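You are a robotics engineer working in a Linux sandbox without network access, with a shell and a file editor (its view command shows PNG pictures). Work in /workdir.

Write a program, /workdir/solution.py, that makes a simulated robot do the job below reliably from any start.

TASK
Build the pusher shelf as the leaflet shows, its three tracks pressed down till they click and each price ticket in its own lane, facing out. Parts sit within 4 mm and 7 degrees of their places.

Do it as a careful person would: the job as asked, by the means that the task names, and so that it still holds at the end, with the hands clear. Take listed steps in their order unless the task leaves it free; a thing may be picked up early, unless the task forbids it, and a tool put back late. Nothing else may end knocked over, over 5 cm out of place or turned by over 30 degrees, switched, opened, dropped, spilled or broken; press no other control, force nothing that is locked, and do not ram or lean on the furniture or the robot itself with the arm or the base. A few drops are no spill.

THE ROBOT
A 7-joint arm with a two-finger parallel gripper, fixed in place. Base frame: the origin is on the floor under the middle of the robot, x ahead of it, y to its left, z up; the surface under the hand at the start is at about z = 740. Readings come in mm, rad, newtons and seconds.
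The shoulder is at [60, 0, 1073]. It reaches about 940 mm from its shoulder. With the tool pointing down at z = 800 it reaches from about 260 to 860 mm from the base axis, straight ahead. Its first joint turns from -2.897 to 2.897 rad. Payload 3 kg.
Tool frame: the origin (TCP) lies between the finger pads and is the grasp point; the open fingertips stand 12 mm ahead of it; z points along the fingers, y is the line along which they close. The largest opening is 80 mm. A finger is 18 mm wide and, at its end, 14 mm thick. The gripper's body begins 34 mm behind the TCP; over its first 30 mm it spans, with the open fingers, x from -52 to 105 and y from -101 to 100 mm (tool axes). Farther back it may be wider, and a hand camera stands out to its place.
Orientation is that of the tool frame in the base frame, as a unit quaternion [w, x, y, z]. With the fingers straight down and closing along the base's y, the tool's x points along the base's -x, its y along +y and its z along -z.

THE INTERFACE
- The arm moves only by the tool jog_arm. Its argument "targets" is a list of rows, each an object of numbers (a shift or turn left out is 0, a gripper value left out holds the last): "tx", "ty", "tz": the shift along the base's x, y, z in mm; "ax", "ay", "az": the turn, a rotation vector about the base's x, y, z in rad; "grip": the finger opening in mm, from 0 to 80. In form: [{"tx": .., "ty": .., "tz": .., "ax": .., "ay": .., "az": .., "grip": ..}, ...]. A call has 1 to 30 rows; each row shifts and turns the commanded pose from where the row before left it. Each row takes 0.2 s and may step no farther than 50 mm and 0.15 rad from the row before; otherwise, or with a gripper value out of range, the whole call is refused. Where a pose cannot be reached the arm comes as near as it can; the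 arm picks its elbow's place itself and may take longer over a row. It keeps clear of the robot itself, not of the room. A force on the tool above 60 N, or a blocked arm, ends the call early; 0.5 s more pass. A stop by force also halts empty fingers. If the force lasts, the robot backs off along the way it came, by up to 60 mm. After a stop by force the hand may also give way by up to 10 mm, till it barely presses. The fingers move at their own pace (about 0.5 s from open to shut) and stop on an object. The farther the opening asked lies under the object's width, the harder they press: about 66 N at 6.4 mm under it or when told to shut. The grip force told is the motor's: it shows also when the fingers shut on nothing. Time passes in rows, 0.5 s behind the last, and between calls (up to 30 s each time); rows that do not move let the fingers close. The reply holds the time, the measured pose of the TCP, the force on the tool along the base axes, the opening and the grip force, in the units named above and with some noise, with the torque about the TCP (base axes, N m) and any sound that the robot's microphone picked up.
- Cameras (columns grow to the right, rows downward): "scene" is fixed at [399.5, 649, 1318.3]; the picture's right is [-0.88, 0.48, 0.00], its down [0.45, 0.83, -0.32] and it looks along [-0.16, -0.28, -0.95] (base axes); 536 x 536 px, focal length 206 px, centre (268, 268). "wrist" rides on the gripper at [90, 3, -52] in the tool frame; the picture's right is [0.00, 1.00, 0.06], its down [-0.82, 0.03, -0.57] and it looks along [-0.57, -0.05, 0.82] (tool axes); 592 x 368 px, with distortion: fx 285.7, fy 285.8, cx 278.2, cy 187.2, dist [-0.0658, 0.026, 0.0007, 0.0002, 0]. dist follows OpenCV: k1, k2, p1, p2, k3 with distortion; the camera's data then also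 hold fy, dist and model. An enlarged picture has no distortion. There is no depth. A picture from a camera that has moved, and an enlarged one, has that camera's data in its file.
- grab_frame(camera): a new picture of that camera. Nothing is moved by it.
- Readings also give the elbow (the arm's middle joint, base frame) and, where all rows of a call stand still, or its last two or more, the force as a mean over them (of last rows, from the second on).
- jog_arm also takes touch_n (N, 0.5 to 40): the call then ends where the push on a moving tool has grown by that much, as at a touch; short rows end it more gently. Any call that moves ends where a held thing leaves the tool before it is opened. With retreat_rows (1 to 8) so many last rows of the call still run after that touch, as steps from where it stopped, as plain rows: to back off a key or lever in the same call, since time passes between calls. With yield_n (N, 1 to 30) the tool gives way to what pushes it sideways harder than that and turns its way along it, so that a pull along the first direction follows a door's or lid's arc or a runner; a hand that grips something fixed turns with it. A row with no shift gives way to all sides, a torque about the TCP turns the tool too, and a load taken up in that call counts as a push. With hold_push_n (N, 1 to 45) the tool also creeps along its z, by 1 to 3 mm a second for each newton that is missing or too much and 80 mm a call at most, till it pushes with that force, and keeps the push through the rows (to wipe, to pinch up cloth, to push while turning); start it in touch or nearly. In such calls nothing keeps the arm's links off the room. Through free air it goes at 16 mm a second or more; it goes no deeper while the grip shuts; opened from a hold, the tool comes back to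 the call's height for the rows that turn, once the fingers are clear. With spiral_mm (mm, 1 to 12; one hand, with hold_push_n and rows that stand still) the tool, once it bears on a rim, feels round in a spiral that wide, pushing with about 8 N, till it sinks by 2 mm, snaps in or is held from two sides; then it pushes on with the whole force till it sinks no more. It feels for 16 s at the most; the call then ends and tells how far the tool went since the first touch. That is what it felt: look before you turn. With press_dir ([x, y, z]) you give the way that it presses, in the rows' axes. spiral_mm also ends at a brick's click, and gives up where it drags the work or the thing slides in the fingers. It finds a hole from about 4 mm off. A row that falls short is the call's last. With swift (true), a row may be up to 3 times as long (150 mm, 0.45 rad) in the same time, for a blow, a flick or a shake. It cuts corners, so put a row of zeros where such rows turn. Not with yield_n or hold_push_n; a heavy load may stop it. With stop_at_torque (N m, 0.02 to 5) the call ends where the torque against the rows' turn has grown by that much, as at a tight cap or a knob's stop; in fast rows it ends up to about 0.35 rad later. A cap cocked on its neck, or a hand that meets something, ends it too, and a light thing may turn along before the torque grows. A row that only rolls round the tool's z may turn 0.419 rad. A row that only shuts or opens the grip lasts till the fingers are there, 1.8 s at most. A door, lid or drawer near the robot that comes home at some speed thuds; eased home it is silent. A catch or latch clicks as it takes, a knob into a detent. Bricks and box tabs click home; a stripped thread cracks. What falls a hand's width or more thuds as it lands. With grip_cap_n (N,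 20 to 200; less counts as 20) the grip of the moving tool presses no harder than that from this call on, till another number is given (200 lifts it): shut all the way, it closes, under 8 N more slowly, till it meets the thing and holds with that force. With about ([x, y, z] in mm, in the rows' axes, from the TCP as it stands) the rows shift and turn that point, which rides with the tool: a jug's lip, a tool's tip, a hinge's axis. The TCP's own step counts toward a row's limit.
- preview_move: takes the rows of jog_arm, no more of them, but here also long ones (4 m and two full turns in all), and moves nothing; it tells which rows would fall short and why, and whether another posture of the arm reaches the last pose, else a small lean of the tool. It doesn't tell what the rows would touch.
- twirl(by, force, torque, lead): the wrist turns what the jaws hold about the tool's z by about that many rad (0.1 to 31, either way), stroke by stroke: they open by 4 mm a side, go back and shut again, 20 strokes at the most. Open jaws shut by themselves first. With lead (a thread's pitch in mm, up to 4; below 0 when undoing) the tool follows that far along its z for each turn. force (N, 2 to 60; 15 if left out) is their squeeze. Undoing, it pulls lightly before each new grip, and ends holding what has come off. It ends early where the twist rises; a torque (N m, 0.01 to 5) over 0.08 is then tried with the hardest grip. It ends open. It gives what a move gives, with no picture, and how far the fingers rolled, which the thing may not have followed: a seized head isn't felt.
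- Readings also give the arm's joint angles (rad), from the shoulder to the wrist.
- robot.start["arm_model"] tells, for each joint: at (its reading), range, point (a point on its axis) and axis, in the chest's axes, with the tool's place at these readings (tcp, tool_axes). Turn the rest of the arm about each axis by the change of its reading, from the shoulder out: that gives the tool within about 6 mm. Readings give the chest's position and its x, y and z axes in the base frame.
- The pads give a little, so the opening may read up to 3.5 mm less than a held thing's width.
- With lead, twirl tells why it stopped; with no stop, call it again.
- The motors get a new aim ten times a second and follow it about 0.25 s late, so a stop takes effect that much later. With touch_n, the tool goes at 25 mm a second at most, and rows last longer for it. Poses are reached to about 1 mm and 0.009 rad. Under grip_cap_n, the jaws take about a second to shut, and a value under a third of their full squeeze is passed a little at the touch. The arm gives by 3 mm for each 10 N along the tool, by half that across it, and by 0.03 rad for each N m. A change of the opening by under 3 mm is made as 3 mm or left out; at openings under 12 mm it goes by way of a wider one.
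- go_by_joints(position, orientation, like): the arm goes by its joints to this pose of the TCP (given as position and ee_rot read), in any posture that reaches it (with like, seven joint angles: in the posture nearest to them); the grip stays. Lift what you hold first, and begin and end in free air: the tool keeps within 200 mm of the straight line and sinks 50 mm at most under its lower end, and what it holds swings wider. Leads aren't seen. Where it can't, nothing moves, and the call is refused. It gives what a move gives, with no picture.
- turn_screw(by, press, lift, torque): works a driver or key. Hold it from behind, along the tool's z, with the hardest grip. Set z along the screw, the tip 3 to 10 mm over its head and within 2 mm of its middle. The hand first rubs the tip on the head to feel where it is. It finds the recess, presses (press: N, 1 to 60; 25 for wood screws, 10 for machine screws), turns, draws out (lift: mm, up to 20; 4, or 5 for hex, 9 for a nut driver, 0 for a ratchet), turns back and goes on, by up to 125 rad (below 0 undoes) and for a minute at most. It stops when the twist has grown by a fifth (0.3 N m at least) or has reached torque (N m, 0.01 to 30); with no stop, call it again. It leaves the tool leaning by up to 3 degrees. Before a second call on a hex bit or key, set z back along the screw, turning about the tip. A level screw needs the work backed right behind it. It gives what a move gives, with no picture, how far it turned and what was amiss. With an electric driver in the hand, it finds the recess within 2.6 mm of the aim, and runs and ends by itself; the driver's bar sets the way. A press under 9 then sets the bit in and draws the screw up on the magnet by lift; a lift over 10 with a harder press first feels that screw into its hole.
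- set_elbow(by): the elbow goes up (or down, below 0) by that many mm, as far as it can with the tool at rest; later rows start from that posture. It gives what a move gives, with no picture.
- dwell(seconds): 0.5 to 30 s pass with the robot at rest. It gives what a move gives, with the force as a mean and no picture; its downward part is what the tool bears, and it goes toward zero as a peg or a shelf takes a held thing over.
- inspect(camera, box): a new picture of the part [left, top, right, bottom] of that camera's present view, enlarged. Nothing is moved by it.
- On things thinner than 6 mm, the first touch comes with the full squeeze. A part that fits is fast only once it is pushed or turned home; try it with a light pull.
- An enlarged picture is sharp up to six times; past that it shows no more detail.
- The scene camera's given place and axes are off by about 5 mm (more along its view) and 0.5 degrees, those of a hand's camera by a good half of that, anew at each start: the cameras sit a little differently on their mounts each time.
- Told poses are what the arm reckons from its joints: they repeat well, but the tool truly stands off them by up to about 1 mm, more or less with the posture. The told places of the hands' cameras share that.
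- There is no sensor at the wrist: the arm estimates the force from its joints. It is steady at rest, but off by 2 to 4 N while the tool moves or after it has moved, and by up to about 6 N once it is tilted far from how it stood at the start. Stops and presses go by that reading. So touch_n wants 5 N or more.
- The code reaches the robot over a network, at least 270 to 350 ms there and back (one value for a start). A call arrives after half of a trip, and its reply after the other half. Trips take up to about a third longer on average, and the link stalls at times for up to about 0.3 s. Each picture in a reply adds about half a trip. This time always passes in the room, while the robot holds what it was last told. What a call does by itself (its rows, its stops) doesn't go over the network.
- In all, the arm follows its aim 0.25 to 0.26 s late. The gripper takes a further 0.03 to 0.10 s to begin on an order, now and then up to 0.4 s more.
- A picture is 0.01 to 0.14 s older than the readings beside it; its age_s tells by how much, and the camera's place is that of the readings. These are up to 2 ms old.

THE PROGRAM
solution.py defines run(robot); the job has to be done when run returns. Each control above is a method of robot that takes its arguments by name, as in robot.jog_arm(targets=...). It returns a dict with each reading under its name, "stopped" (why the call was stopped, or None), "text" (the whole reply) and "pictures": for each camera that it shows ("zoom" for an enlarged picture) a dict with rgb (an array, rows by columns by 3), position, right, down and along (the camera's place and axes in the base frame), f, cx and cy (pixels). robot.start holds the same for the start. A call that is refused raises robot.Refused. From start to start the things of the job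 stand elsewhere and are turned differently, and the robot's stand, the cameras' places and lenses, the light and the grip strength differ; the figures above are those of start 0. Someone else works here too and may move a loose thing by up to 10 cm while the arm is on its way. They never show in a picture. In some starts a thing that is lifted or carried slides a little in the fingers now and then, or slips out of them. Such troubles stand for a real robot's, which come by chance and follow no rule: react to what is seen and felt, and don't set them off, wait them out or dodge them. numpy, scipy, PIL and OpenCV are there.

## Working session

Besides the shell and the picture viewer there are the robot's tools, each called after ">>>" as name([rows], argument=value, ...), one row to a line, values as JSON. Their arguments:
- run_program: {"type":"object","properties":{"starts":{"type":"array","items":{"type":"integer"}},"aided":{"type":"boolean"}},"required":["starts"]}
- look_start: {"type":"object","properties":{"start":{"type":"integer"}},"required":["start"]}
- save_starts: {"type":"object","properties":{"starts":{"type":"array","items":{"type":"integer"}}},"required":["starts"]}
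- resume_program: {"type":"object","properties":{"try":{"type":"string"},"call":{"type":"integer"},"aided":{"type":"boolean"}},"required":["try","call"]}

Start 0 reads:
time: 0.0
position: [211.1, 401.7, 986.2]
ee_rot: [0.0, 0.001, 1.0, 0.0]
ft_force: [0.0, 0.0, 0.0]
wrist_torque: [0.0, 0.0, 0.0]
gripper_width: 80.0
finger_force: 0.0
joint angles: [1.201, -0.234, 0.01, 2.569, 0.003, 0.806, 1.21]
elbow: [62.2, 6.9, 1399.9]
chest position: [0.0, 0.0, 1073.1]
chest axes: [[1.0, -0.0001, 0.0], [0.0001, 1.0, 0.0], [0.0, 0.0, 1.0]]
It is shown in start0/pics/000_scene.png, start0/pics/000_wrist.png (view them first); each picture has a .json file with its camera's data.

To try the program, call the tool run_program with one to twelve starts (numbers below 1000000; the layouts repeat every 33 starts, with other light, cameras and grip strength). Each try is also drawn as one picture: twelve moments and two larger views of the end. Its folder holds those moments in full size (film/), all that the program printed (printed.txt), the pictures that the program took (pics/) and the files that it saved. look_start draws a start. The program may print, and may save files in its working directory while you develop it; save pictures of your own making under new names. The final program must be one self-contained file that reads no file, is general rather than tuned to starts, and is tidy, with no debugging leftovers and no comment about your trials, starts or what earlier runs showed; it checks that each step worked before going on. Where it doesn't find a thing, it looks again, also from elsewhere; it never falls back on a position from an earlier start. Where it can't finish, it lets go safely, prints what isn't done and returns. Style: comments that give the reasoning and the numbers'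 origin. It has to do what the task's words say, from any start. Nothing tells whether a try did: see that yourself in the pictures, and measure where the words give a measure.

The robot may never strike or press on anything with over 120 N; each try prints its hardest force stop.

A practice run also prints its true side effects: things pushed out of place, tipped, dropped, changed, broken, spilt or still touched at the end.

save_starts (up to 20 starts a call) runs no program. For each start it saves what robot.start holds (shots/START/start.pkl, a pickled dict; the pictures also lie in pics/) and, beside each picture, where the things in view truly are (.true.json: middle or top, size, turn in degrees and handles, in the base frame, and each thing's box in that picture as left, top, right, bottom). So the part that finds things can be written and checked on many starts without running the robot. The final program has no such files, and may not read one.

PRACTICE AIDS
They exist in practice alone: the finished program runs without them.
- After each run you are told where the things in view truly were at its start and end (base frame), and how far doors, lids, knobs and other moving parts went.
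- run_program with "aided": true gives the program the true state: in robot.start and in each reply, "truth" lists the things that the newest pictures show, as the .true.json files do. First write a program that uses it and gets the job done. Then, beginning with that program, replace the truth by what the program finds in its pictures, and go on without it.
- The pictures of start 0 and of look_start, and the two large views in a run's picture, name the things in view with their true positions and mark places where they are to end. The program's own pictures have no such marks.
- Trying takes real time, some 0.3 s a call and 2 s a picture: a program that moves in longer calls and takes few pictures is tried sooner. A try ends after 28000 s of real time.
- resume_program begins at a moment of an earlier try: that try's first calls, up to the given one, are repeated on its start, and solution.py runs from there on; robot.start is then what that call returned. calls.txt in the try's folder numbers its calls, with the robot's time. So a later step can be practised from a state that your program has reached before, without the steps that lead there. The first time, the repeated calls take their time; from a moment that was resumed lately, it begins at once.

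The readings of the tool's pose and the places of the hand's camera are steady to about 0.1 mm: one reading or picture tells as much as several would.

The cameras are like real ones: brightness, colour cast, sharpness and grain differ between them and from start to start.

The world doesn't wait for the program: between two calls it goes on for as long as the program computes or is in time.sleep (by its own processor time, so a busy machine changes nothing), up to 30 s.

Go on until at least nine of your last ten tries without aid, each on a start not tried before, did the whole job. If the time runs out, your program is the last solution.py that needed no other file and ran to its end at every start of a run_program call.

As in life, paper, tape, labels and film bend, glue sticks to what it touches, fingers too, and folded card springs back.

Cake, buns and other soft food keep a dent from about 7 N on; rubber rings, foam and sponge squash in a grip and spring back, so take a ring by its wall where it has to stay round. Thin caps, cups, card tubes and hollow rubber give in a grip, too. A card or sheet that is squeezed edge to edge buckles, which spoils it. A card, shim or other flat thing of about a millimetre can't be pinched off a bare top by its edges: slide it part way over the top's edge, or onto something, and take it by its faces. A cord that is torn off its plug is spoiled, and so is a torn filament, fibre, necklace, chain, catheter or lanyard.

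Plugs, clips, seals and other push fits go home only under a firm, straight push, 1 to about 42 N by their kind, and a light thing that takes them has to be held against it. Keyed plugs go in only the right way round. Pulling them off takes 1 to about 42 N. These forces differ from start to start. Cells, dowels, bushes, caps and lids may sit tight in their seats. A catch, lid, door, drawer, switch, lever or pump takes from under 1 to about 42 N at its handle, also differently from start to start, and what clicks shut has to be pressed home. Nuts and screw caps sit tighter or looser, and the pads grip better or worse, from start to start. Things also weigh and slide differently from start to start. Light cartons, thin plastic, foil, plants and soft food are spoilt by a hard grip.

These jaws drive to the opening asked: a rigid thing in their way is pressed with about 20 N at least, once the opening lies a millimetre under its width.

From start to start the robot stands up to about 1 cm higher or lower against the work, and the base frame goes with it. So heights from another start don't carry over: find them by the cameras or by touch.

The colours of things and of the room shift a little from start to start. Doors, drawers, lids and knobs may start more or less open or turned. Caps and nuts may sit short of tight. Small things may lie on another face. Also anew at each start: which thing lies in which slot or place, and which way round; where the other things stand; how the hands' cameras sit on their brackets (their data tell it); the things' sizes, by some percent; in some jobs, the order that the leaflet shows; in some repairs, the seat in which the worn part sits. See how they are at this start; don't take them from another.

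```bash
cd /workdir; ls -laR . | head -50; cat start0/pics/*.json
```

```text
.:
total 16
drwxr-xr-x  4 agent agent 4096 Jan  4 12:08 .
drwxr-xr-x 22 root  root  4096 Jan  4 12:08 ..
drwxr-xr-x  2 agent agent 4096 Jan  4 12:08 pics
drwxr-xr-x  3 agent agent 4096 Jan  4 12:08 start0

./pics:
total 8
drwxr-xr-x 2 agent agent 4096 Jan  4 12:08 .
drwxr-xr-x 4 agent agent 4096 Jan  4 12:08 ..

./start0:
total 12
drwxr-xr-x 3 agent agent 4096 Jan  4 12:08 .
drwxr-xr-x 4 agent agent 4096 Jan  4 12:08 ..
drwxr-xr-x 2 agent agent 4096 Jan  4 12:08 pics

./start0/pics:
total 832
drwxr-xr-x 2 agent agent   4096 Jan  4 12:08 .
drwxr-xr-x 3 agent agent   4096 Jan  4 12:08 ..
-rw-r--r-- 1 agent agent    196 Jan  1  1970 000_scene.json
-rw-r--r-- 1 agent agent 473677 Jan  1  1970 000_scene.png
-rw-r--r-- 1 agent agent    273 Jan  1  1970 000_wrist.json
-rw-r--r-- 1 agent agent 359390 Jan  1  1970 000_wrist.png
{"position": [399.5, 649.0, 1318.3], "right": [-0.8775, 0.4796, 0.0], "down": [0.4537, 0.8302, -0.3239], "along": [-0.1553, -0.2842, -0.9461], "f": 205.9, "cx": 268.0, "cy": 268.0, "age_s": 0.067}{"position": [121.3, 406.0, 1038.3], "right": [0.0024, 0.9983, -0.0572], "down": [0.822, 0.0306, 0.5688], "along": [0.5696, -0.0484, -0.8206], "f": 285.7, "cx": 278.2, "cy": 187.2, "fy": 285.8, "dist": [-0.0658, 0.026, 0.0007, 0.0002, 0], "model": "radial", "age_s": 0.032}
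```

View /workdir/start0/pics/000_scene.png

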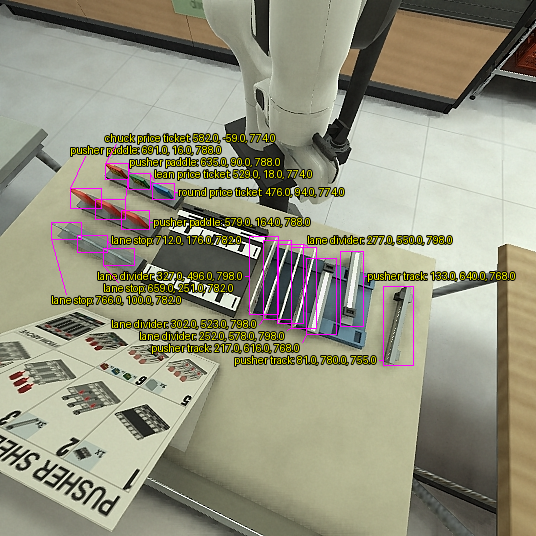

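View /workdir/start0/pics/000_wrist.png

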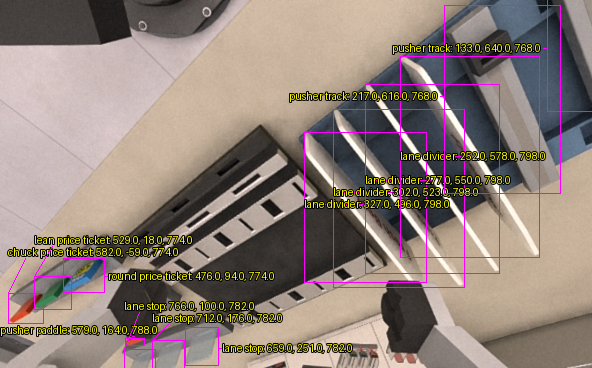

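>>> save_starts(starts=[0,1,2,3,4,5,6,7,8,9,10,11,12,13,14,15,16,17,18,19])

```text
shots/0: start.pkl, pics/000_scene.true.json, pics/000_wrist.true.json
shots/1: start.pkl, pics/000_scene.true.json, pics/000_wrist.true.json
shots/2: start.pkl, pics/000_scene.true.json, pics/000_wrist.true.json
shots/3: start.pkl, pics/000_scene.true.json, pics/000_wrist.true.json
shots/4: start.pkl, pics/000_scene.true.json, pics/000_wrist.true.json
shots/5: start.pkl, pics/000_scene.true.json, pics/000_wrist.true.json
shots/6: start.pkl, pics/000_scene.true.json, pics/000_wrist.true.json
shots/7: start.pkl, pics/000_scene.true.json, pics/000_wrist.true.json
shots/8: start.pkl, pics/000_scene.true.json, pics/000_wrist.true.json
shots/9: start.pkl, pics/000_scene.true.json, pics/000_wrist.true.json
shots/10: start.pkl, pics/000_scene.true.json, pics/000_wrist.true.json
shots/11: start.pkl, pics/000_scene.true.json, pics/000_wrist.true.json
shots/12: start.pkl, pics/000_scene.true.json, pics/000_wrist.true.json
shots/13: start.pkl, pics/000_scene.true.json, pics/000_wrist.true.json
shots/14: start.pkl, pics/000_scene.true.json, pics/000_wrist.true.json
shots/15: start.pkl, pics/000_scene.true.json, pics/000_wrist.true.json
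shots/16: start.pkl, pics/000_scene.true.json, pics/000_wrist.true.json
shots/17: start.pkl, pics/000_scene.true.json, pics/000_wrist.true.json
shots/18: start.pkl, pics/000_scene.true.json, pics/000_wrist.true.json
shots/19: start.pkl, pics/000_scene.true.json, pics/000_wrist.true.json
```

>>> look_start(start=1)

```text
time: 0.0
position: [483.0, -48.5, 1000.5]
ee_rot: [-0.002, 0.001, 1.0, 0.0]
ft_force: [0.0, 0.0, 0.0]
wrist_torque: [0.0, 0.0, 0.0]
gripper_width: 80.1
finger_force: 0.1
joint angles: [-0.059, -0.269, -0.056, 2.56, -0.021, 0.852, -0.098]
elbow: [54.9, -4.1, 1400.1]
chest position: [-0.0, -0.1, 1072.9]
chest axes: [[1.0, 0.0, 0.0], [0.0, 1.0, 0.0], [0.0, 0.0, 1.0]]
pictures: runs/002_start1/pics/000_scene.png, runs/002_start1/pics/000_wrist.png
```

```bash
cd /workdir; cat shots/0/pics/000_scene.true.json | python3 -m json.tool --compact | sed 's/},{/},\n{/g'; python3 -c "
import pickle
d=pickle.load(open('shots/0/start.pkl','rb'))
for k,v in d.items():
    if k!='pictures': print(k,':',v)
for k,v in d['pictures'].items():
    print(k,{a:(b if a!='rgb' else b.shape) for a,b in v.items()})
"; nproc; free -g; python3 -c "import cv2,scipy,numpy,sys;print(cv2.__version__,scipy.__version__,numpy.__version__,sys.version)"; pip list 2>/dev/null
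```

```text
{"time_s":0.0,"things":[{"name":"lane divider","centre":[327.0,496.0,798.0],"size":[4.0,221.0,96.0],"yaw":132.0,"tilt":0,"foot_top_z":[749.0,846.0],"box":[249,236,278,314]},
{"name":"lane divider","centre":[302.0,523.0,798.0],"size":[4.0,221.0,96.0],"yaw":132.0,"tilt":0,"foot_top_z":[749.0,846.0],"box":[263,240,291,319]},
{"name":"lane divider","centre":[277.0,550.0,798.0],"size":[4.0,221.0,96.0],"yaw":132.0,"tilt":0,"foot_top_z":[749.0,846.0],"box":[277,244,303,323]},
{"name":"lane divider","centre":[252.0,578.0,798.0],"size":[4.0,221.0,96.0],"yaw":132.0,"tilt":0,"foot_top_z":[749.0,846.0],"box":[291,247,316,328]},
{"name":"pusher paddle","centre":[579.0,164.0,788.0],"size":[55.0,11.0,75.0],"yaw":-54.0,"tilt":0,"foot_top_z":[750.0,825.0],"box":[121,210,149,229]},
{"name":"pusher paddle","centre":[635.0,90.0,788.0],"size":[55.0,11.0,75.0],"yaw":127.0,"tilt":0,"foot_top_z":[750.0,825.0],"box":[95,199,125,219]},
{"name":"pusher paddle","centre":[691.0,16.0,788.0],"size":[55.0,11.0,75.0],"yaw":127.0,"tilt":0,"foot_top_z":[750.0,825.0],"box":[70,188,101,208]},
{"name":"lane stop","centre":[659.0,251.0,782.0],"size":[63.0,5.0,65.0],"yaw":125.0,"tilt":0,"foot_top_z":[750.0,815.0],"box":[103,248,134,265]},
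{"name":"lane stop","centre":[712.0,176.0,782.0],"size":[63.0,5.0,65.0],"yaw":125.0,"tilt":0,"foot_top_z":[750.0,815.0],"box":[77,235,107,252]},
{"name":"lane stop","centre":[766.0,100.0,782.0],"size":[63.0,5.0,65.0],"yaw":-53.0,"tilt":0,"foot_top_z":[750.0,815.0],"box":[51,222,81,239]},
{"name":"chuck price ticket","centre":[582.0,-59.0,774.0],"size":[61.0,8.0,48.0],"yaw":125.0,"tilt":0,"foot_top_z":[750.0,798.0],"box":[105,163,128,179]},
{"name":"round price ticket","centre":[476.0,94.0,774.0],"size":[61.0,8.0,48.0],"yaw":-57.0,"tilt":0,"foot_top_z":[750.0,798.0],"box":[152,183,174,199]},
{"name":"lean price ticket","centre":[529.0,18.0,774.0],"size":[61.0,8.0,48.0],"yaw":125.0,"tilt":0,"foot_top_z":[750.0,798.0],"box":[128,173,150,189]},
{"name":"pusher track","centre":[217.0,616.0,768.0],"size":[29.0,211.0,37.0],"yaw":132.0,"tilt":0,"foot_top_z":[749.0,787.0],"box":[306,258,336,334]},
{"name":"pusher track","centre":[81.0,780.0,755.0],"size":[29.0,211.0,37.0],"yaw":125.0,"tilt":90,"foot_top_z":[740.0,770.0],"box":[383,286,413,365]},
{"name":"pusher track","centre":[133.0,640.0,768.0],"size":[29.0,211.0,37.0],"yaw":-45.0,"tilt":0,"foot_top_z":[749.0,787.0],"box":[340,251,363,326]}]}
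stopped : None
text : time: 0.0
position: [211.1, 401.7, 986.2]
ee_rot: [0.0, 0.001, 1.0, 0.0]
ft_force: [0.0, 0.0, 0.0]
wrist_torque: [0.0, 0.0, 0.0]
gripper_width: 80.0
finger_force: 0.0
joint angles: [1.201, -0.234, 0.01, 2.569, 0.003, 0.806, 1.21]
elbow: [62.2, 6.9, 1399.9]
chest position: [0.0, 0.0, 1073.1]
chest axes: [[1.0, -0.0001, 0.0], [0.0001, 1.0, 0.0], [0.0, 0.0, 1.0]]
time : 0.0
position : [211.1, 401.7, 986.2]
ee_rot : [0.0, 0.001, 1.0, 0.0]
ft_force : [0.0, 0.0, 0.0]
wrist_torque : [0.0, 0.0, 0.0]
gripper_width : 80.0
finger_force : 0.0
joint angles : [1.201, -0.234, 0.01, 2.569, 0.003, 0.806, 1.21]
elbow : [62.2, 6.9, 1399.9]
chest position : [0.0, 0.0, 1073.1]
chest axes : [[1.0, -0.0001, 0.0], [0.0001, 1.0, 0.0], [0.0, 0.0, 1.0]]
arm_model : {'at': [1.20148, -0.2337, 0.00977, 2.5693, 0.00349, 0.80599, 1.20934], 'range': [[-2.86234, 2.86234], [-1.72788, 1.72788], [-2.86234, 2.86234], [0.10472, 3.03687], [-2.86234, 2.86234], [-0.57596, 3.12414], [-3.64774, 2.07694]], 'point': [[60.0, 0.0, 0.0], [60.0, 0.0, 0.0], [33.6, -68.2, 307.4], [61.8, 6.9, 326.5], [179.9, 319.5, 120.1], [179.9, 319.5, 120.1], [211.1, 401.8, 13.1]], 'axis': [[0.0, 0.0, 1.0], [-0.9325, 0.361, 0.0], [-0.0836, -0.2159, 0.9728], [-0.9359, 0.3522, -0.0023], [0.2555, 0.6746, -0.6925], [-0.9351, 0.3545, 0.0003], [-0.0003, 0.0, -1.0]], 'slides': [False, False, False, False, False, False, False], 'tcp': [211.1, 401.8, -86.9], 'tool_axes': [[-1.0, 0.0008, 0.0003], [0.0008, 1.0, 0.0], [-0.0003, 0.0, -1.0]]}
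scene {'position': array([ 399.5,  649. , 1318.3]), 'right': array([-0.8775,  0.4796,  0.    ]), 'down': array([ 0.4537,  0.8302, -0.3239]), 'along': array([-0.1553, -0.2842, -0.9461]), 'f': 205.9, 'cx': 268.0, 'cy': 268.0, 'age_s': 0.067, 'rgb': (536, 536, 3)}
wrist {'position': array([ 121.3,  406. , 1038.3]), 'right': array([ 0.0024,  0.9983, -0.0572]), 'down': array([0.822 , 0.0306, 0.5688]), 'along': array([ 0.5696, -0.0484, -0.8206]), 'f': 285.7, 'cx': 278.2, 'cy': 187.2, 'fy': 285.8, 'dist': array([-0.0658,  0.026 ,  0.0007,  0.0002,  0.    ]), 'model': 'radial', 'age_s': 0.032, 'rgb': (368, 592, 3)}
2
               total        used        free      shared  buff/cache   available
Mem:               3           0           3           0           0           3
Swap:              0           0           0
4.12.0 1.16.1 2.3.5 3.13.15 (main, Aug  5 2026, 12:25:43) [GCC 15.3.0]
```

View /workdir/runs/002_start1/pics/000_scene.png

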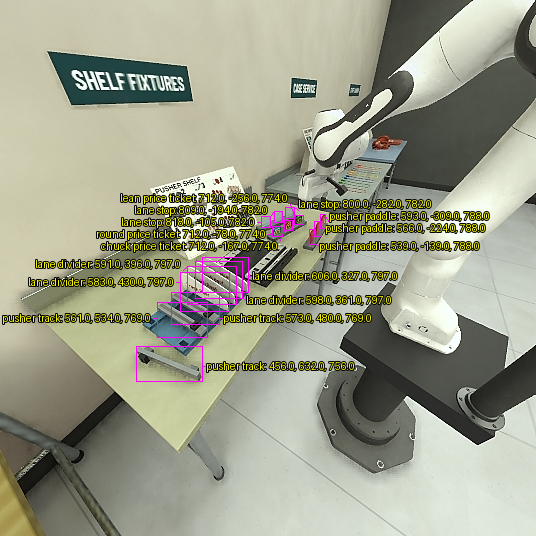

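View /workdir/runs/002_start1/pics/000_wrist.png

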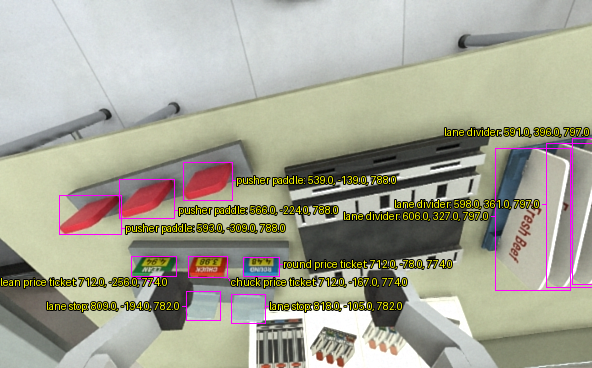

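>>> save_starts(starts=[20,21,22,23,24,25,26,27,28,29,30,31,32,33,34,35,36,66,67,99])

```text
shots/20: start.pkl, pics/000_scene.true.json, pics/000_wrist.true.json
shots/21: start.pkl, pics/000_scene.true.json, pics/000_wrist.true.json
shots/22: start.pkl, pics/000_scene.true.json, pics/000_wrist.true.json
shots/23: start.pkl, pics/000_scene.true.json, pics/000_wrist.true.json
shots/24: start.pkl, pics/000_scene.true.json, pics/000_wrist.true.json
shots/25: start.pkl, pics/000_scene.true.json, pics/000_wrist.true.json
shots/26: start.pkl, pics/000_scene.true.json, pics/000_wrist.true.json
shots/27: start.pkl, pics/000_scene.true.json, pics/000_wrist.true.json
shots/28: start.pkl, pics/000_scene.true.json, pics/000_wrist.true.json
shots/29: start.pkl, pics/000_scene.true.json, pics/000_wrist.true.json
shots/30: start.pkl, pics/000_scene.true.json, pics/000_wrist.true.json
shots/31: start.pkl, pics/000_scene.true.json, pics/000_wrist.true.json
shots/32: start.pkl, pics/000_scene.true.json, pics/000_wrist.true.json
shots/33: start.pkl, pics/000_scene.true.json, pics/000_wrist.true.json
shots/34: start.pkl, pics/000_scene.true.json, pics/000_wrist.true.json
shots/35: start.pkl, pics/000_scene.true.json, pics/000_wrist.true.json
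shots/36: start.pkl, pics/000_scene.true.json, pics/000_wrist.true.json
shots/66: start.pkl, pics/000_scene.true.json, pics/000_wrist.true.json
shots/67: start.pkl, pics/000_scene.true.json, pics/000_wrist.true.json
shots/99: start.pkl, pics/000_scene.true.json, pics/000_wrist.true.json
```

```bash
cd /workdir; mkdir -p dev; cat > dev/survey.py <<'E'
import pickle,json,numpy as np,cv2
for grp,rng in enumerate([range(0,12),range(12,24),range(24,36)]):
  for cam in ['scene','wrist']:
    ims=[]
    for s in rng:
        d=pickle.load(open(f'shots/{s}/start.pkl','rb'))
        im=d['pictures'][cam]['rgb'][:,:,::-1].copy()
        im=cv2.resize(im,(500,500) if cam=='scene' else (500,320))
        cv2.putText(im,str(s),(5,25),0,0.9,(0,255,255),2)
        ims.append(im)
    cv2.imwrite(f'pics/sv_{cam}{grp}.jpg',np.vstack([np.hstack(ims[i:i+4]) for i in range(0,12,4)]))
for s in list(range(37))+[66,67,99]:
    d=pickle.load(open(f'shots/{s}/start.pkl','rb'))
    sc=d['pictures']['scene'];w=d['pictures']['wrist']
    print(s,d['position'],d['ee_rot'],sc['rgb'].shape[:2],sc['f'],sc['position'],w['rgb'].shape[:2],w['f'],np.round(w['position']-d['position'],0),np.round(w['along'],2))
E
python3 dev/survey.py
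```

```text
0 [211.1, 401.7, 986.2] [0.0, 0.001, 1.0, 0.0] (536, 536) 205.9 [ 399.5  649.  1318.3] (368, 592) 285.7 [-90.   4.  52.] [ 0.57 -0.05 -0.82]
1 [483.0, -48.5, 1000.5] [-0.002, 0.001, 1.0, 0.0] (536, 536) 219.5 [  51.9  648.  1319.4] (368, 592) 238.1 [-87.   0.  53.] [ 0.5   0.03 -0.87]
2 [396.9, -159.3, 1073.1] [-0.001, 0.0, 1.0, 0.0] (536, 536) 203.6 [  52.2  647.8 1317.2] (368, 592) 267.7 [-93.   5.  53.] [ 0.56 -0.   -0.83]
3 [446.0, -176.9, 1026.3] [0.0, 0.0, 1.0, 0.0] (536, 536) 231.1 [ 221.8  498.6 1324.3] (368, 592) 232.5 [-90.   2.  48.] [ 0.62  0.   -0.79]
4 [368.9, 351.9, 1044.7] [0.0, 0.0, 1.0, 0.0] (536, 536) 202.1 [ 220.5 -497.6 1489.6] (368, 592) 246.1 [-86.  -5.  51.] [ 0.57 -0.02 -0.82]
5 [492.4, 230.5, 974.9] [0.0, 0.0, 1.0, 0.0] (536, 536) 257.2 [  51.8 -497.9 1468.5] (368, 592) 262.9 [-91.   1.  53.] [ 0.53  0.02 -0.85]
6 [179.3, 355.1, 1073.7] [0.001, 0.0, 1.0, 0.001] (536, 536) 212.1 [ 220.8  498.9 1325. ] (368, 592) 261.9 [-86.  -4.  49.] [ 0.6   0.04 -0.8 ]
7 [203.7, 315.6, 1082.9] [0.0, 0.001, 1.0, 0.0] (536, 536) 192.9 [ 398.8  498.7 1309.4] (368, 592) 280.6 [-90.   6.  52.] [ 0.6   0.06 -0.8 ]
8 [384.7, 139.8, 1046.7] [0.0, 0.0, 1.0, 0.0] (536, 536) 240.8 [  52.  -648.4 1473.3] (368, 592) 268.3 [-90.  -0.  49.] [ 0.5  -0.07 -0.86]
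9 [-4.8, 400.3, 1035.3] [0.0, 0.0, 1.0, 0.0] (536, 536) 179.6 [ 219.6  649.3 1318.4] (368, 592) 237.7 [-92.   5.  50.] [ 0.61 -0.02 -0.79]
10 [409.0, 220.2, 1008.1] [0.0, 0.001, 1.0, 0.0] (536, 536) 235.1 [ 221.4 -497.4 1316.7] (368, 592) 225.3 [-86.  -5.  52.] [ 0.51  0.05 -0.86]
11 [384.5, 237.5, 1021.8] [0.0, 0.0, 1.0, 0.0] (536, 536) 200.4 [ 401.2 -647.4 1468.9] (368, 592) 282.6 [-82.  -2.  48.] [ 0.61  0.01 -0.79]
12 [444.8, 328.1, 1051.9] [0.0, 0.0, 1.0, 0.0] (536, 536) 234.0 [  52.  -497.9 1472.5] (368, 592) 261.9 [-89.  -2.  48.] [ 0.58  0.02 -0.81]
13 [363.6, -190.5, 1053.1] [0.001, 0.0, 1.0, 0.001] (536, 536) 248.6 [  52.3  648.  1308.5] (368, 592) 260.1 [-94.  -5.  51.] [ 0.63 -0.07 -0.77]
14 [516.0, -18.1, 1020.5] [0.0, 0.0, 1.0, 0.0] (536, 536) 260.4 [  51.8  498.8 1478.5] (368, 592) 228.8 [-91.   3.  49.] [ 0.52 -0.07 -0.85]
15 [391.4, 123.8, 1060.6] [0.0, 0.0, 1.0, 0.0] (536, 536) 179.6 [ 399.1  648.5 1308.5] (368, 592) 231.4 [-90.  -0.  51.] [ 0.63  0.06 -0.78]
16 [298.7, 432.8, 1041.7] [0.0, 0.0, 1.0, 0.0] (536, 536) 223.2 [ 400.1  499.1 1481.5] (368, 592) 287.8 [-86.   3.  52.] [ 0.51  0.04 -0.86]
17 [279.4, 304.1, 983.5] [0.0, 0.0, 1.0, 0.0] (536, 536) 247.8 [ 399.2  499.  1309.6] (368, 592) 234.1 [-90.   5.  53.] [ 0.52 -0.05 -0.85]
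18 [381.4, 251.6, 1057.1] [0.0, 0.0, 1.0, 0.0] (536, 536) 249.4 [  52.1 -647.8 1476.4] (368, 592) 276.0 [-91.  -2.  53.] [ 0.63 -0.06 -0.78]
19 [474.6, 100.7, 1035.3] [0.0, 0.0, 1.0, 0.0] (536, 536) 188.4 [ 400.6  649.  1466. ] (368, 592) 222.4 [-94.  -3.  52.] [ 0.56 -0.06 -0.82]
20 [510.5, -92.4, 995.4] [0.0, 0.0, 1.0, 0.0] (536, 536) 264.4 [  52.3  498.2 1326.9] (368, 592) 233.9 [-92.  -1.  53.] [ 0.61 -0.03 -0.79]
21 [353.1, -192.6, 1054.4] [0.0, 0.0, 1.0, 0.0] (536, 536) 231.0 [ 221.9  498.6 1308.4] (368, 592) 268.4 [-82.   6.  48.] [ 0.62  0.06 -0.78]
22 [393.1, 284.9, 1028.1] [0.0, -0.001, 1.0, 0.0] (536, 536) 212.3 [ 401.1 -497.8 1314.8] (368, 592) 249.3 [-86.  -1.  51.] [ 0.61  0.03 -0.79]
23 [150.8, -363.2, 982.9] [0.0, 0.001, 1.0, 0.0] (536, 536) 216.6 [ 399.9 -499.6 1467.4] (368, 592) 231.3 [-90.  -4.  48.] [ 0.56 -0.01 -0.83]
24 [393.9, 284.2, 1003.6] [0.001, 0.0, 1.0, 0.0] (536, 536) 206.3 [ 221.2 -497.9 1479.1] (368, 592) 269.4 [-95.  -6.  54.] [ 0.6  -0.05 -0.8 ]
25 [348.4, -199.9, 1084.6] [0.0, 0.0, 1.0, 0.0] (536, 536) 243.4 [  52.2  648.  1315.2] (368, 592) 242.3 [-88.   4.  48.] [ 0.51 -0.05 -0.86]
26 [130.9, 497.9, 1036.4] [0.0, 0.0, 1.0, 0.0] (536, 536) 217.4 [ 399.5  499.5 1479.3] (368, 592) 220.0 [-89.  -4.  49.] [ 0.49 -0.05 -0.87]
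27 [538.6, 1.4, 1023.3] [0.0, 0.0, 1.0, 0.0] (536, 536) 241.2 [ 221.5  649.2 1472. ] (368, 592) 269.2 [-87.   6.  49.] [ 0.49 -0.06 -0.87]
28 [351.4, 334.7, 1091.4] [0.0, 0.001, 1.0, 0.0] (536, 536) 277.0 [  51.9 -498.1 1484.1] (368, 592) 283.4 [-89.   0.  51.] [ 0.54  0.05 -0.84]
29 [276.5, 436.9, 1039.5] [0.0, 0.001, 1.0, 0.0] (536, 536) 257.2 [ 400.2 -646.9 1475.5] (368, 592) 265.3 [-89.   1.  51.] [ 0.55  0.01 -0.84]
30 [233.9, 406.4, 1054.2] [0.0, -0.001, 1.0, 0.0] (536, 536) 223.5 [ 221.6 -647.  1485.1] (368, 592) 272.4 [-84.   6.  49.] [ 0.54 -0.   -0.84]
31 [446.3, -161.1, 1059.7] [0.001, 0.0, 1.0, -0.001] (536, 536) 202.7 [  52.4  498.9 1313.5] (368, 592) 243.0 [-93.   1.  51.] [ 0.49  0.02 -0.87]
32 [439.7, 119.2, 999.6] [0.0, 0.0, 1.0, 0.0] (536, 536) 257.5 [ 221.1 -497.8 1474.3] (368, 592) 293.1 [-90.   2.  48.] [ 0.59 -0.05 -0.81]
33 [464.6, 64.9, 1051.4] [0.001, 0.001, 1.0, 0.0] (536, 536) 201.6 [ 399.3  648.  1318.9] (368, 592) 289.1 [-86.  -3.  48.] [ 0.53 -0.   -0.85]
34 [465.0, -214.9, 1013.1] [0.001, -0.001, 1.0, 0.0] (536, 536) 258.0 [  52.2  648.4 1319.3] (368, 592) 286.7 [-88.   3.  53.] [ 0.62  0.04 -0.79]
35 [555.8, 12.3, 1015.1] [0.0, 0.0, 1.0, 0.0] (536, 536) 234.8 [  52.5 -498.5 1477. ] (368, 592) 231.2 [-93.  -3.  54.] [ 0.59  0.06 -0.8 ]
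36 [371.5, 418.6, 1030.2] [0.0, 0.0, 1.0, 0.0] (536, 536) 257.4 [  51.7 -497.8 1484.7] (368, 592) 271.4 [-88.   6.  49.] [ 0.49  0.07 -0.87]
66 [426.5, 232.0, 1052.3] [0.001, 0.002, 1.0, 0.001] (536, 536) 273.5 [ 399.7  648.6 1478.4] (368, 592) 227.8 [-91.  -3.  52.] [ 0.49 -0.02 -0.87]
67 [418.5, 246.1, 989.6] [0.001, -0.001, 1.0, 0.0] (536, 536) 232.2 [ 220.8 -647.5 1319.2] (368, 592) 265.3 [-93.   3.  51.] [ 0.52 -0.05 -0.85]
99 [184.3, 380.3, 984.1] [0.0, 0.0, 1.0, 0.0] (536, 536) 217.8 [ 400.  -497.6 1319.1] (368, 592) 250.5 [-87.  -5.  47.] [ 0.6   0.05 -0.8 ]
```

View /workdir/pics/sv_scene0.jpg

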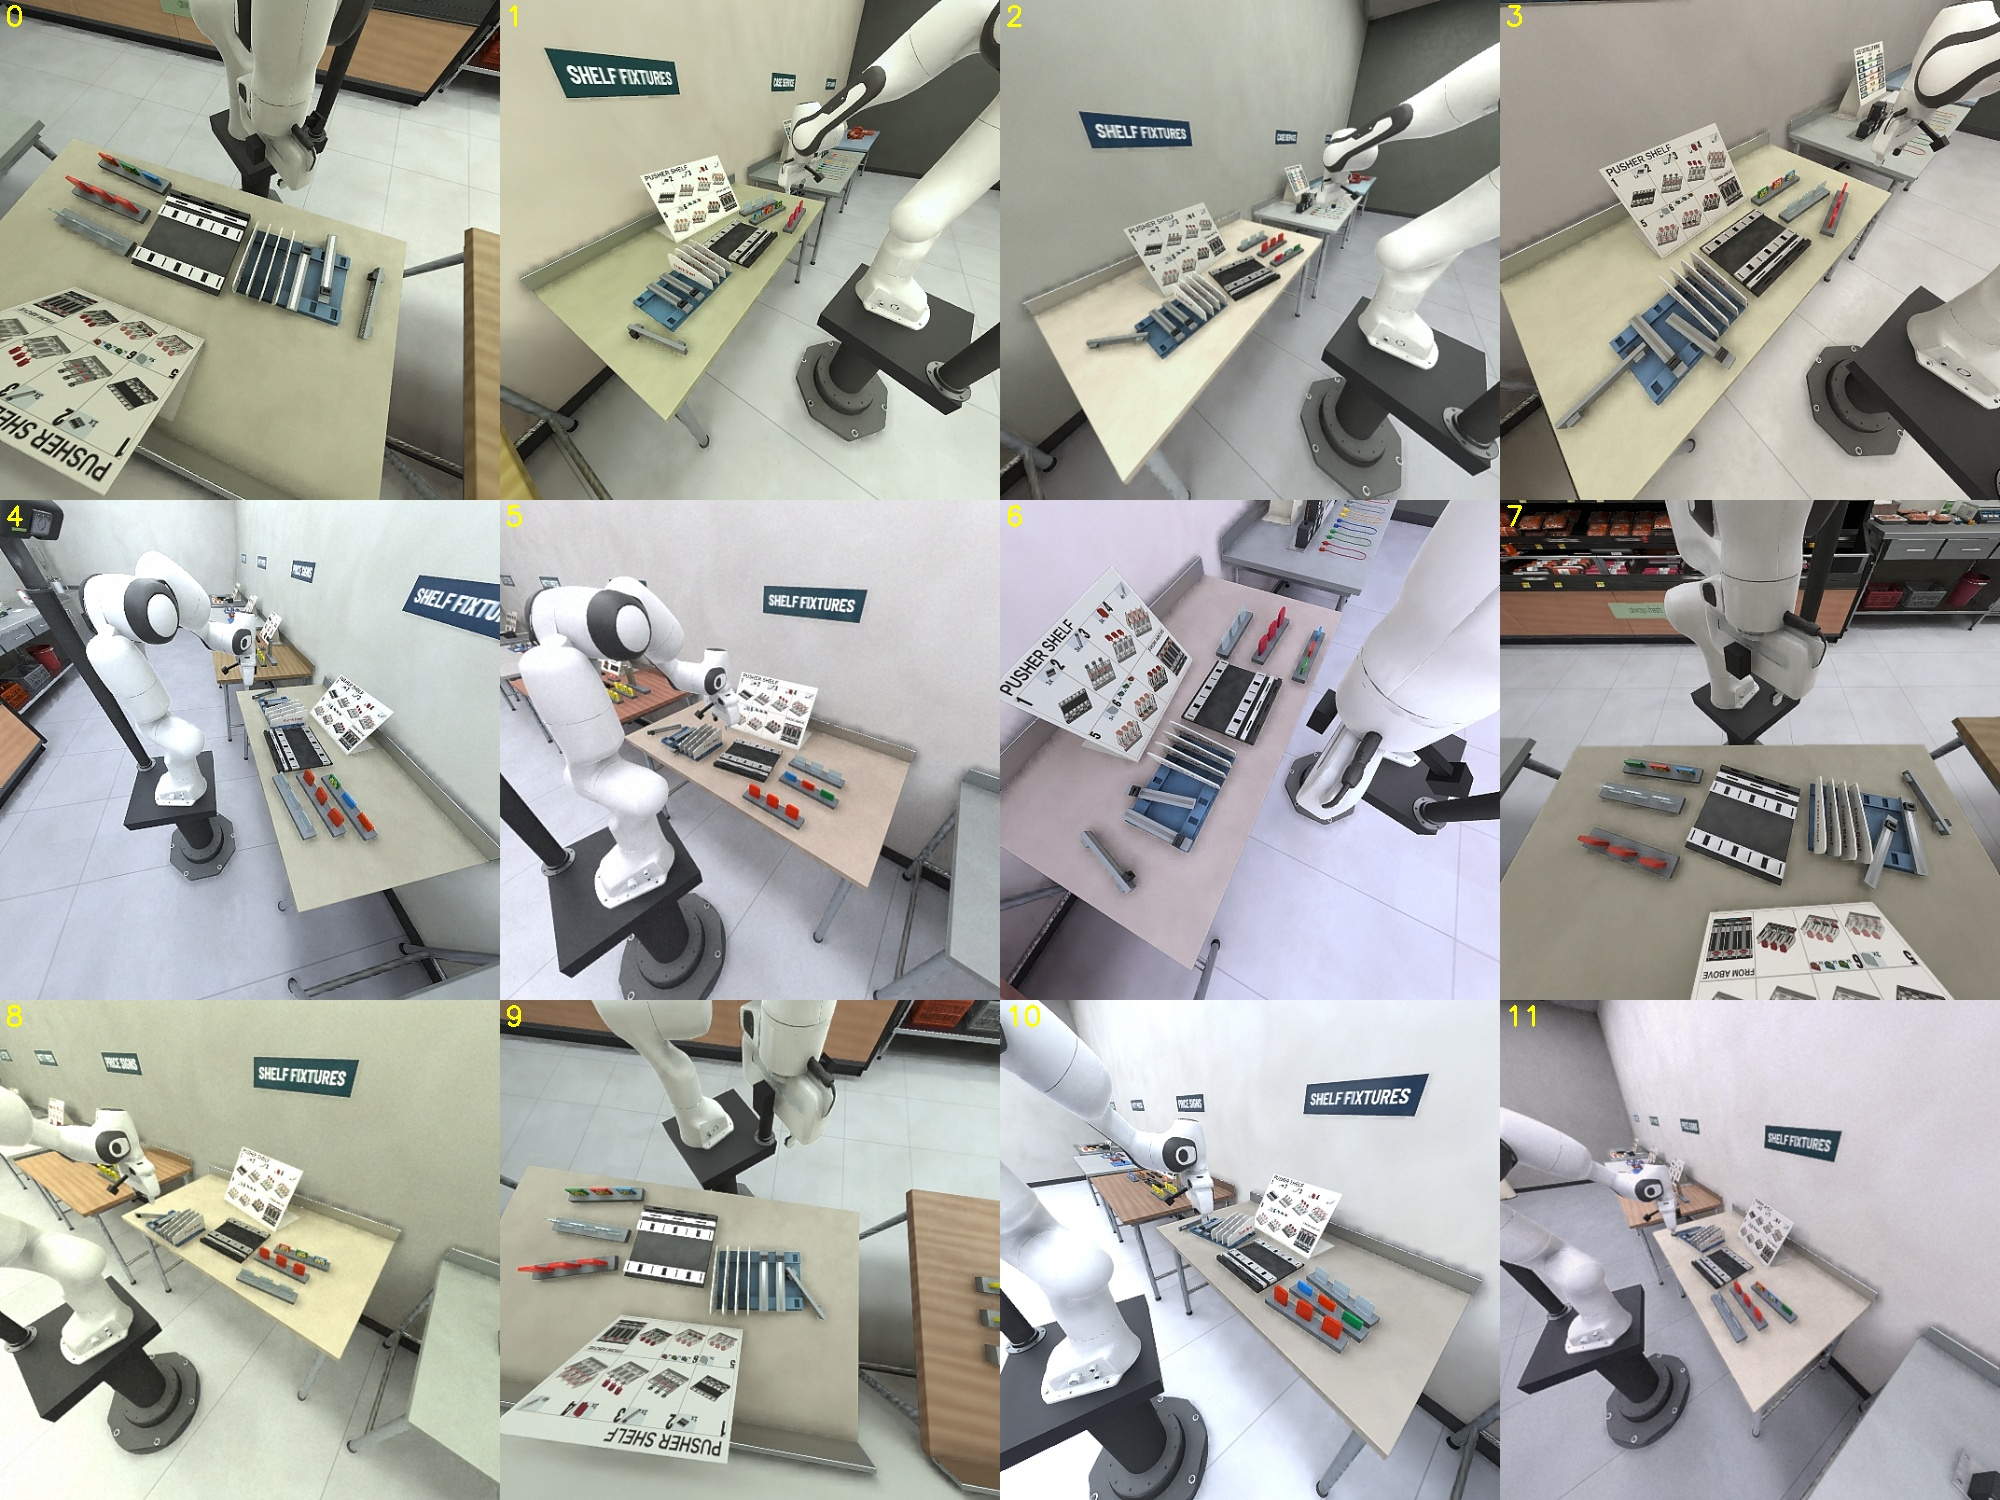

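View /workdir/pics/sv_wrist0.jpg

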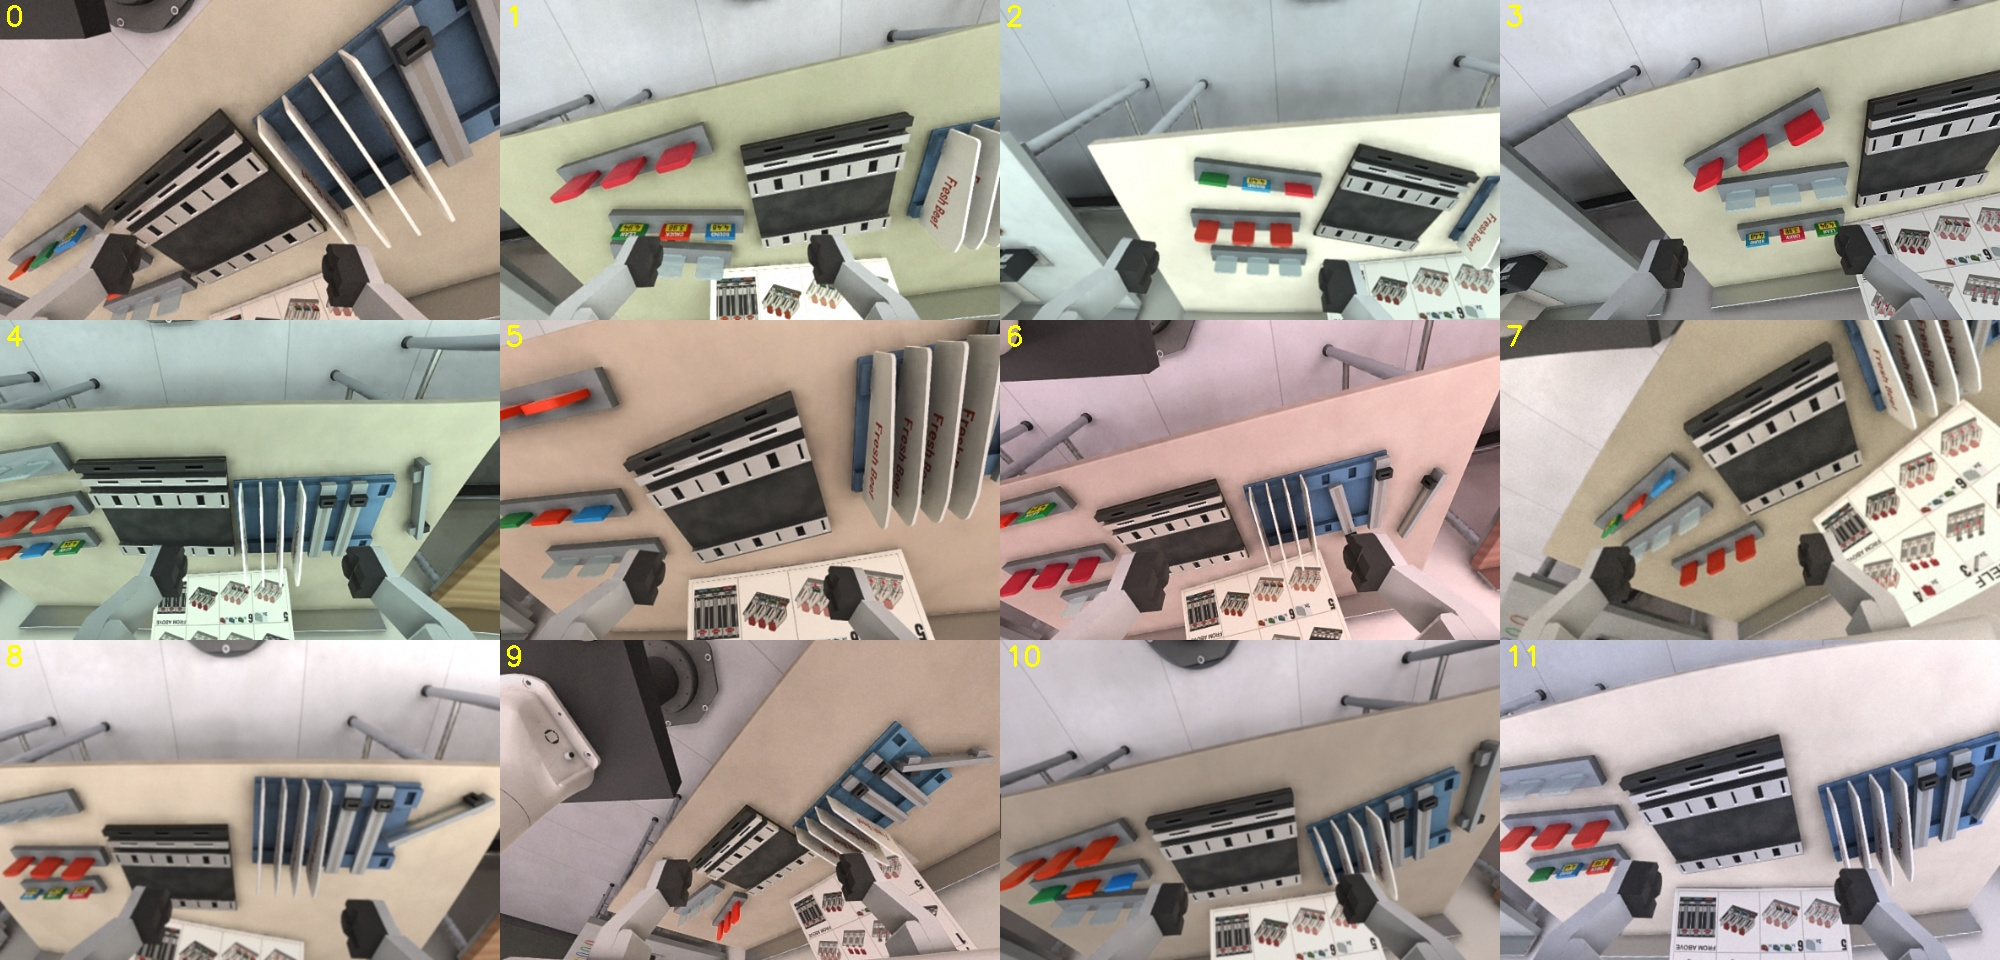

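```bash
cd /workdir; cat > dev/truths.py <<'E'
import json,numpy as np,sys
def load(s):
    T={}
    for c in ['scene','wrist']:
        for t in json.load(open(f'shots/{s}/pics/000_{c}.true.json'))['things']:
            T[(t['name'],tuple(t['centre']))]=t
    return list(T.values())
if __name__=='__main__':
  for s in list(range(37))+[66,67,99]:
    T=load(s)
    sz={}
    for t in T: sz[t['name'].split()[-1][:3]]=tuple(int(x) for x in t['size'])
    print(s,len(T),*sz.values(),'|',*[(tuple(int(x) for x in t['centre']),int(t['yaw']),t['tilt']) for t in T if t['tilt']!=0], 'maxr',int(max(np.hypot(t['centre'][0]-60,t['centre'][1]) for t in T)),'minr',int(min(np.hypot(t['centre'][0]-60,t['centre'][1]) for t in T)), [t['name'] for t in T if t['tilt']!=0 and 'track' not in t['name']])
E
python3 dev/truths.py
```

```text
0 16 (4, 221, 96) (55, 11, 75) (63, 5, 65) (61, 8, 48) (29, 211, 37) | ((81, 780, 755), 125, 90) maxr 780 minr 426 []
1 16 (4, 212, 92) (53, 10, 72) (61, 5, 62) (59, 8, 46) (28, 202, 36) | ((456, 632, 756), -68, 90) maxr 791 minr 498 []
2 16 (4, 199, 87) (49, 9, 68) (57, 5, 58) (55, 8, 43) (27, 189, 34) | ((643, 680, 760), 98, 88) maxr 895 minr 521 []
3 16 (4, 214, 93) (53, 10, 73) (61, 5, 63) (59, 8, 46) (29, 204, 36) | ((476, 699, 767), 102, 90) maxr 813 minr 449 []
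4 16 (4, 227, 99) (56, 11, 77) (65, 5, 66) (63, 9, 49) (30, 216, 38) | ((571, 707, 765), -70, 90) maxr 872 minr 413 []
5 16 (4, 197, 86) (49, 9, 67) (56, 5, 58) (54, 7, 43) (26, 187, 33) | ((403, 707, 748), 75, 90) maxr 785 minr 415 []
6 16 (4, 208, 91) (52, 10, 71) (59, 5, 61) (58, 8, 45) (28, 198, 35) | ((468, 768, 764), 85, 90) maxr 869 minr 326 []
7 16 (4, 207, 90) (51, 10, 70) (59, 5, 61) (57, 8, 45) (28, 197, 35) | ((-90, 769, 748), -36, 90) maxr 783 minr 380 []
8 16 (4, 198, 86) (49, 9, 67) (56, 5, 58) (55, 8, 43) (26, 188, 33) | ((515, 461, 758), 90, 88) maxr 841 minr 505 []
9 16 (4, 204, 89) (50, 10, 69) (58, 5, 60) (56, 8, 44) (27, 194, 34) | ((85, 757, 765), 146, 85) maxr 757 minr 370 []
10 16 (4, 217, 95) (54, 10, 74) (62, 5, 64) (60, 8, 47) (29, 207, 37) | ((489, 694, 753), -71, 90) maxr 815 minr 517 []
11 16 (4, 207, 90) (51, 10, 70) (59, 5, 61) (57, 8, 45) (28, 197, 35) | ((453, 655, 753), 114, 81) maxr 763 minr 448 []
12 16 (4, 194, 85) (48, 9, 66) (56, 5, 57) (54, 7, 42) (26, 185, 33) | ((236, 774, 757), 126, 89) maxr 832 minr 511 []
13 16 (4, 209, 91) (52, 10, 71) (60, 5, 61) (58, 8, 45) (28, 199, 35) | ((669, 604, 752), 85, 86) maxr 857 minr 319 []
14 16 (4, 216, 94) (53, 10, 73) (62, 5, 63) (60, 8, 47) (29, 205, 36) | ((431, 620, 756), -107, 90) maxr 722 minr 349 []
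15 16 (4, 222, 97) (55, 11, 76) (64, 5, 65) (61, 8, 48) (30, 212, 38) | ((461, 518, 745), -149, 90) ((44, 690, 745), -42, 90) maxr 711 minr 350 []
16 16 (4, 225, 98) (56, 11, 77) (64, 5, 66) (62, 9, 49) (30, 214, 38) | ((451, 779, 769), -116, 5) maxr 871 minr 368 []
17 16 (4, 194, 85) (48, 9, 66) (55, 5, 57) (54, 7, 42) (26, 185, 33) | ((58, 816, 751), -78, 90) maxr 816 minr 442 []
18 16 (4, 225, 98) (56, 11, 76) (64, 5, 66) (62, 9, 49) (30, 214, 38) | ((436, 668, 751), -75, 90) maxr 766 minr 444 []
19 16 (4, 212, 92) (53, 10, 72) (61, 5, 62) (59, 8, 46) (28, 202, 36) | ((274, 824, 744), 132, 90) maxr 851 minr 490 []
20 16 (4, 214, 93) (53, 10, 73) (61, 5, 63) (59, 8, 46) (28, 204, 36) | ((716, 486, 769), 84, 95) maxr 816 minr 455 []
21 16 (4, 204, 89) (51, 10, 70) (58, 5, 60) (56, 8, 44) (27, 195, 35) | ((563, 660, 752), 95, 89) maxr 829 minr 395 []
22 16 (4, 223, 97) (55, 11, 76) (64, 5, 65) (61, 8, 48) (30, 212, 38) | ((672, 568, 756), 96, 92) maxr 859 minr 521 []
23 16 (4, 210, 92) (52, 10, 72) (60, 5, 62) (58, 8, 46) (28, 200, 36) | ((808, 124, 751), 42, 88) maxr 765 minr 435 []
24 16 (4, 220, 96) (54, 10, 75) (63, 5, 64) (61, 8, 48) (29, 209, 37) | ((23, 764, 755), -64, 90) maxr 764 minr 351 []
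25 16 (4, 215, 94) (53, 10, 73) (61, 5, 63) (59, 8, 47) (29, 205, 36) | ((765, 533, 751), -117, 90) maxr 883 minr 435 []
26 16 (4, 225, 98) (56, 11, 77) (64, 5, 66) (62, 9, 49) (30, 214, 38) | ((204, 678, 769), -65, 6) ((17, 777, 755), 115, 90) maxr 778 minr 330 []
27 16 (4, 197, 86) (49, 9, 67) (56, 5, 58) (54, 8, 43) (26, 188, 33) | ((280, 853, 758), 130, 86) maxr 880 minr 428 []
28 16 (4, 219, 95) (54, 10, 75) (63, 5, 64) (60, 8, 47) (29, 208, 37) | ((799, 323, 760), -168, 90) ((619, 686, 760), -78, 90) maxr 884 minr 556 []
29 16 (4, 201, 88) (50, 10, 69) (58, 5, 59) (56, 8, 44) (27, 192, 34) | ((24, 783, 754), -39, 90) maxr 786 minr 463 []
30 16 (4, 199, 87) (49, 9, 68) (57, 5, 58) (55, 8, 43) (27, 190, 34) | ((161, 791, 763), -48, 90) maxr 821 minr 471 []
31 16 (4, 199, 87) (49, 9, 68) (57, 5, 58) (55, 8, 43) (27, 190, 34) | ((504, 736, 753), -72, 90) maxr 859 minr 454 []
32 16 (4, 205, 89) (51, 10, 70) (59, 5, 60) (57, 8, 44) (27, 195, 35) | ((419, 541, 758), 115, 89) maxr 739 minr 419 []
33 16 (4, 221, 96) (55, 11, 75) (63, 5, 65) (61, 8, 48) (29, 211, 37) | ((81, 780, 755), 125, 90) maxr 780 minr 426 []
34 16 (4, 212, 92) (53, 10, 72) (61, 5, 62) (59, 8, 46) (28, 202, 36) | ((456, 632, 756), -68, 90) maxr 791 minr 498 []
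35 16 (4, 199, 87) (49, 9, 68) (57, 5, 58) (55, 8, 43) (27, 189, 34) | ((643, 680, 760), 98, 88) maxr 895 minr 521 []
36 16 (4, 214, 93) (53, 10, 73) (61, 5, 63) (59, 8, 46) (29, 204, 36) | ((476, 699, 767), 102, 90) maxr 813 minr 449 []
66 16 (4, 221, 96) (55, 11, 75) (63, 5, 65) (61, 8, 48) (29, 211, 37) | ((81, 780, 755), 125, 90) maxr 780 minr 426 []
67 16 (4, 212, 92) (53, 10, 72) (61, 5, 62) (59, 8, 46) (28, 202, 36) | ((456, 632, 756), -68, 90) maxr 791 minr 498 []
99 16 (4, 221, 96) (55, 11, 75) (63, 5, 65) (61, 8, 48) (29, 211, 37) | ((81, 780, 755), 125, 90) maxr 780 minr 426 []
```

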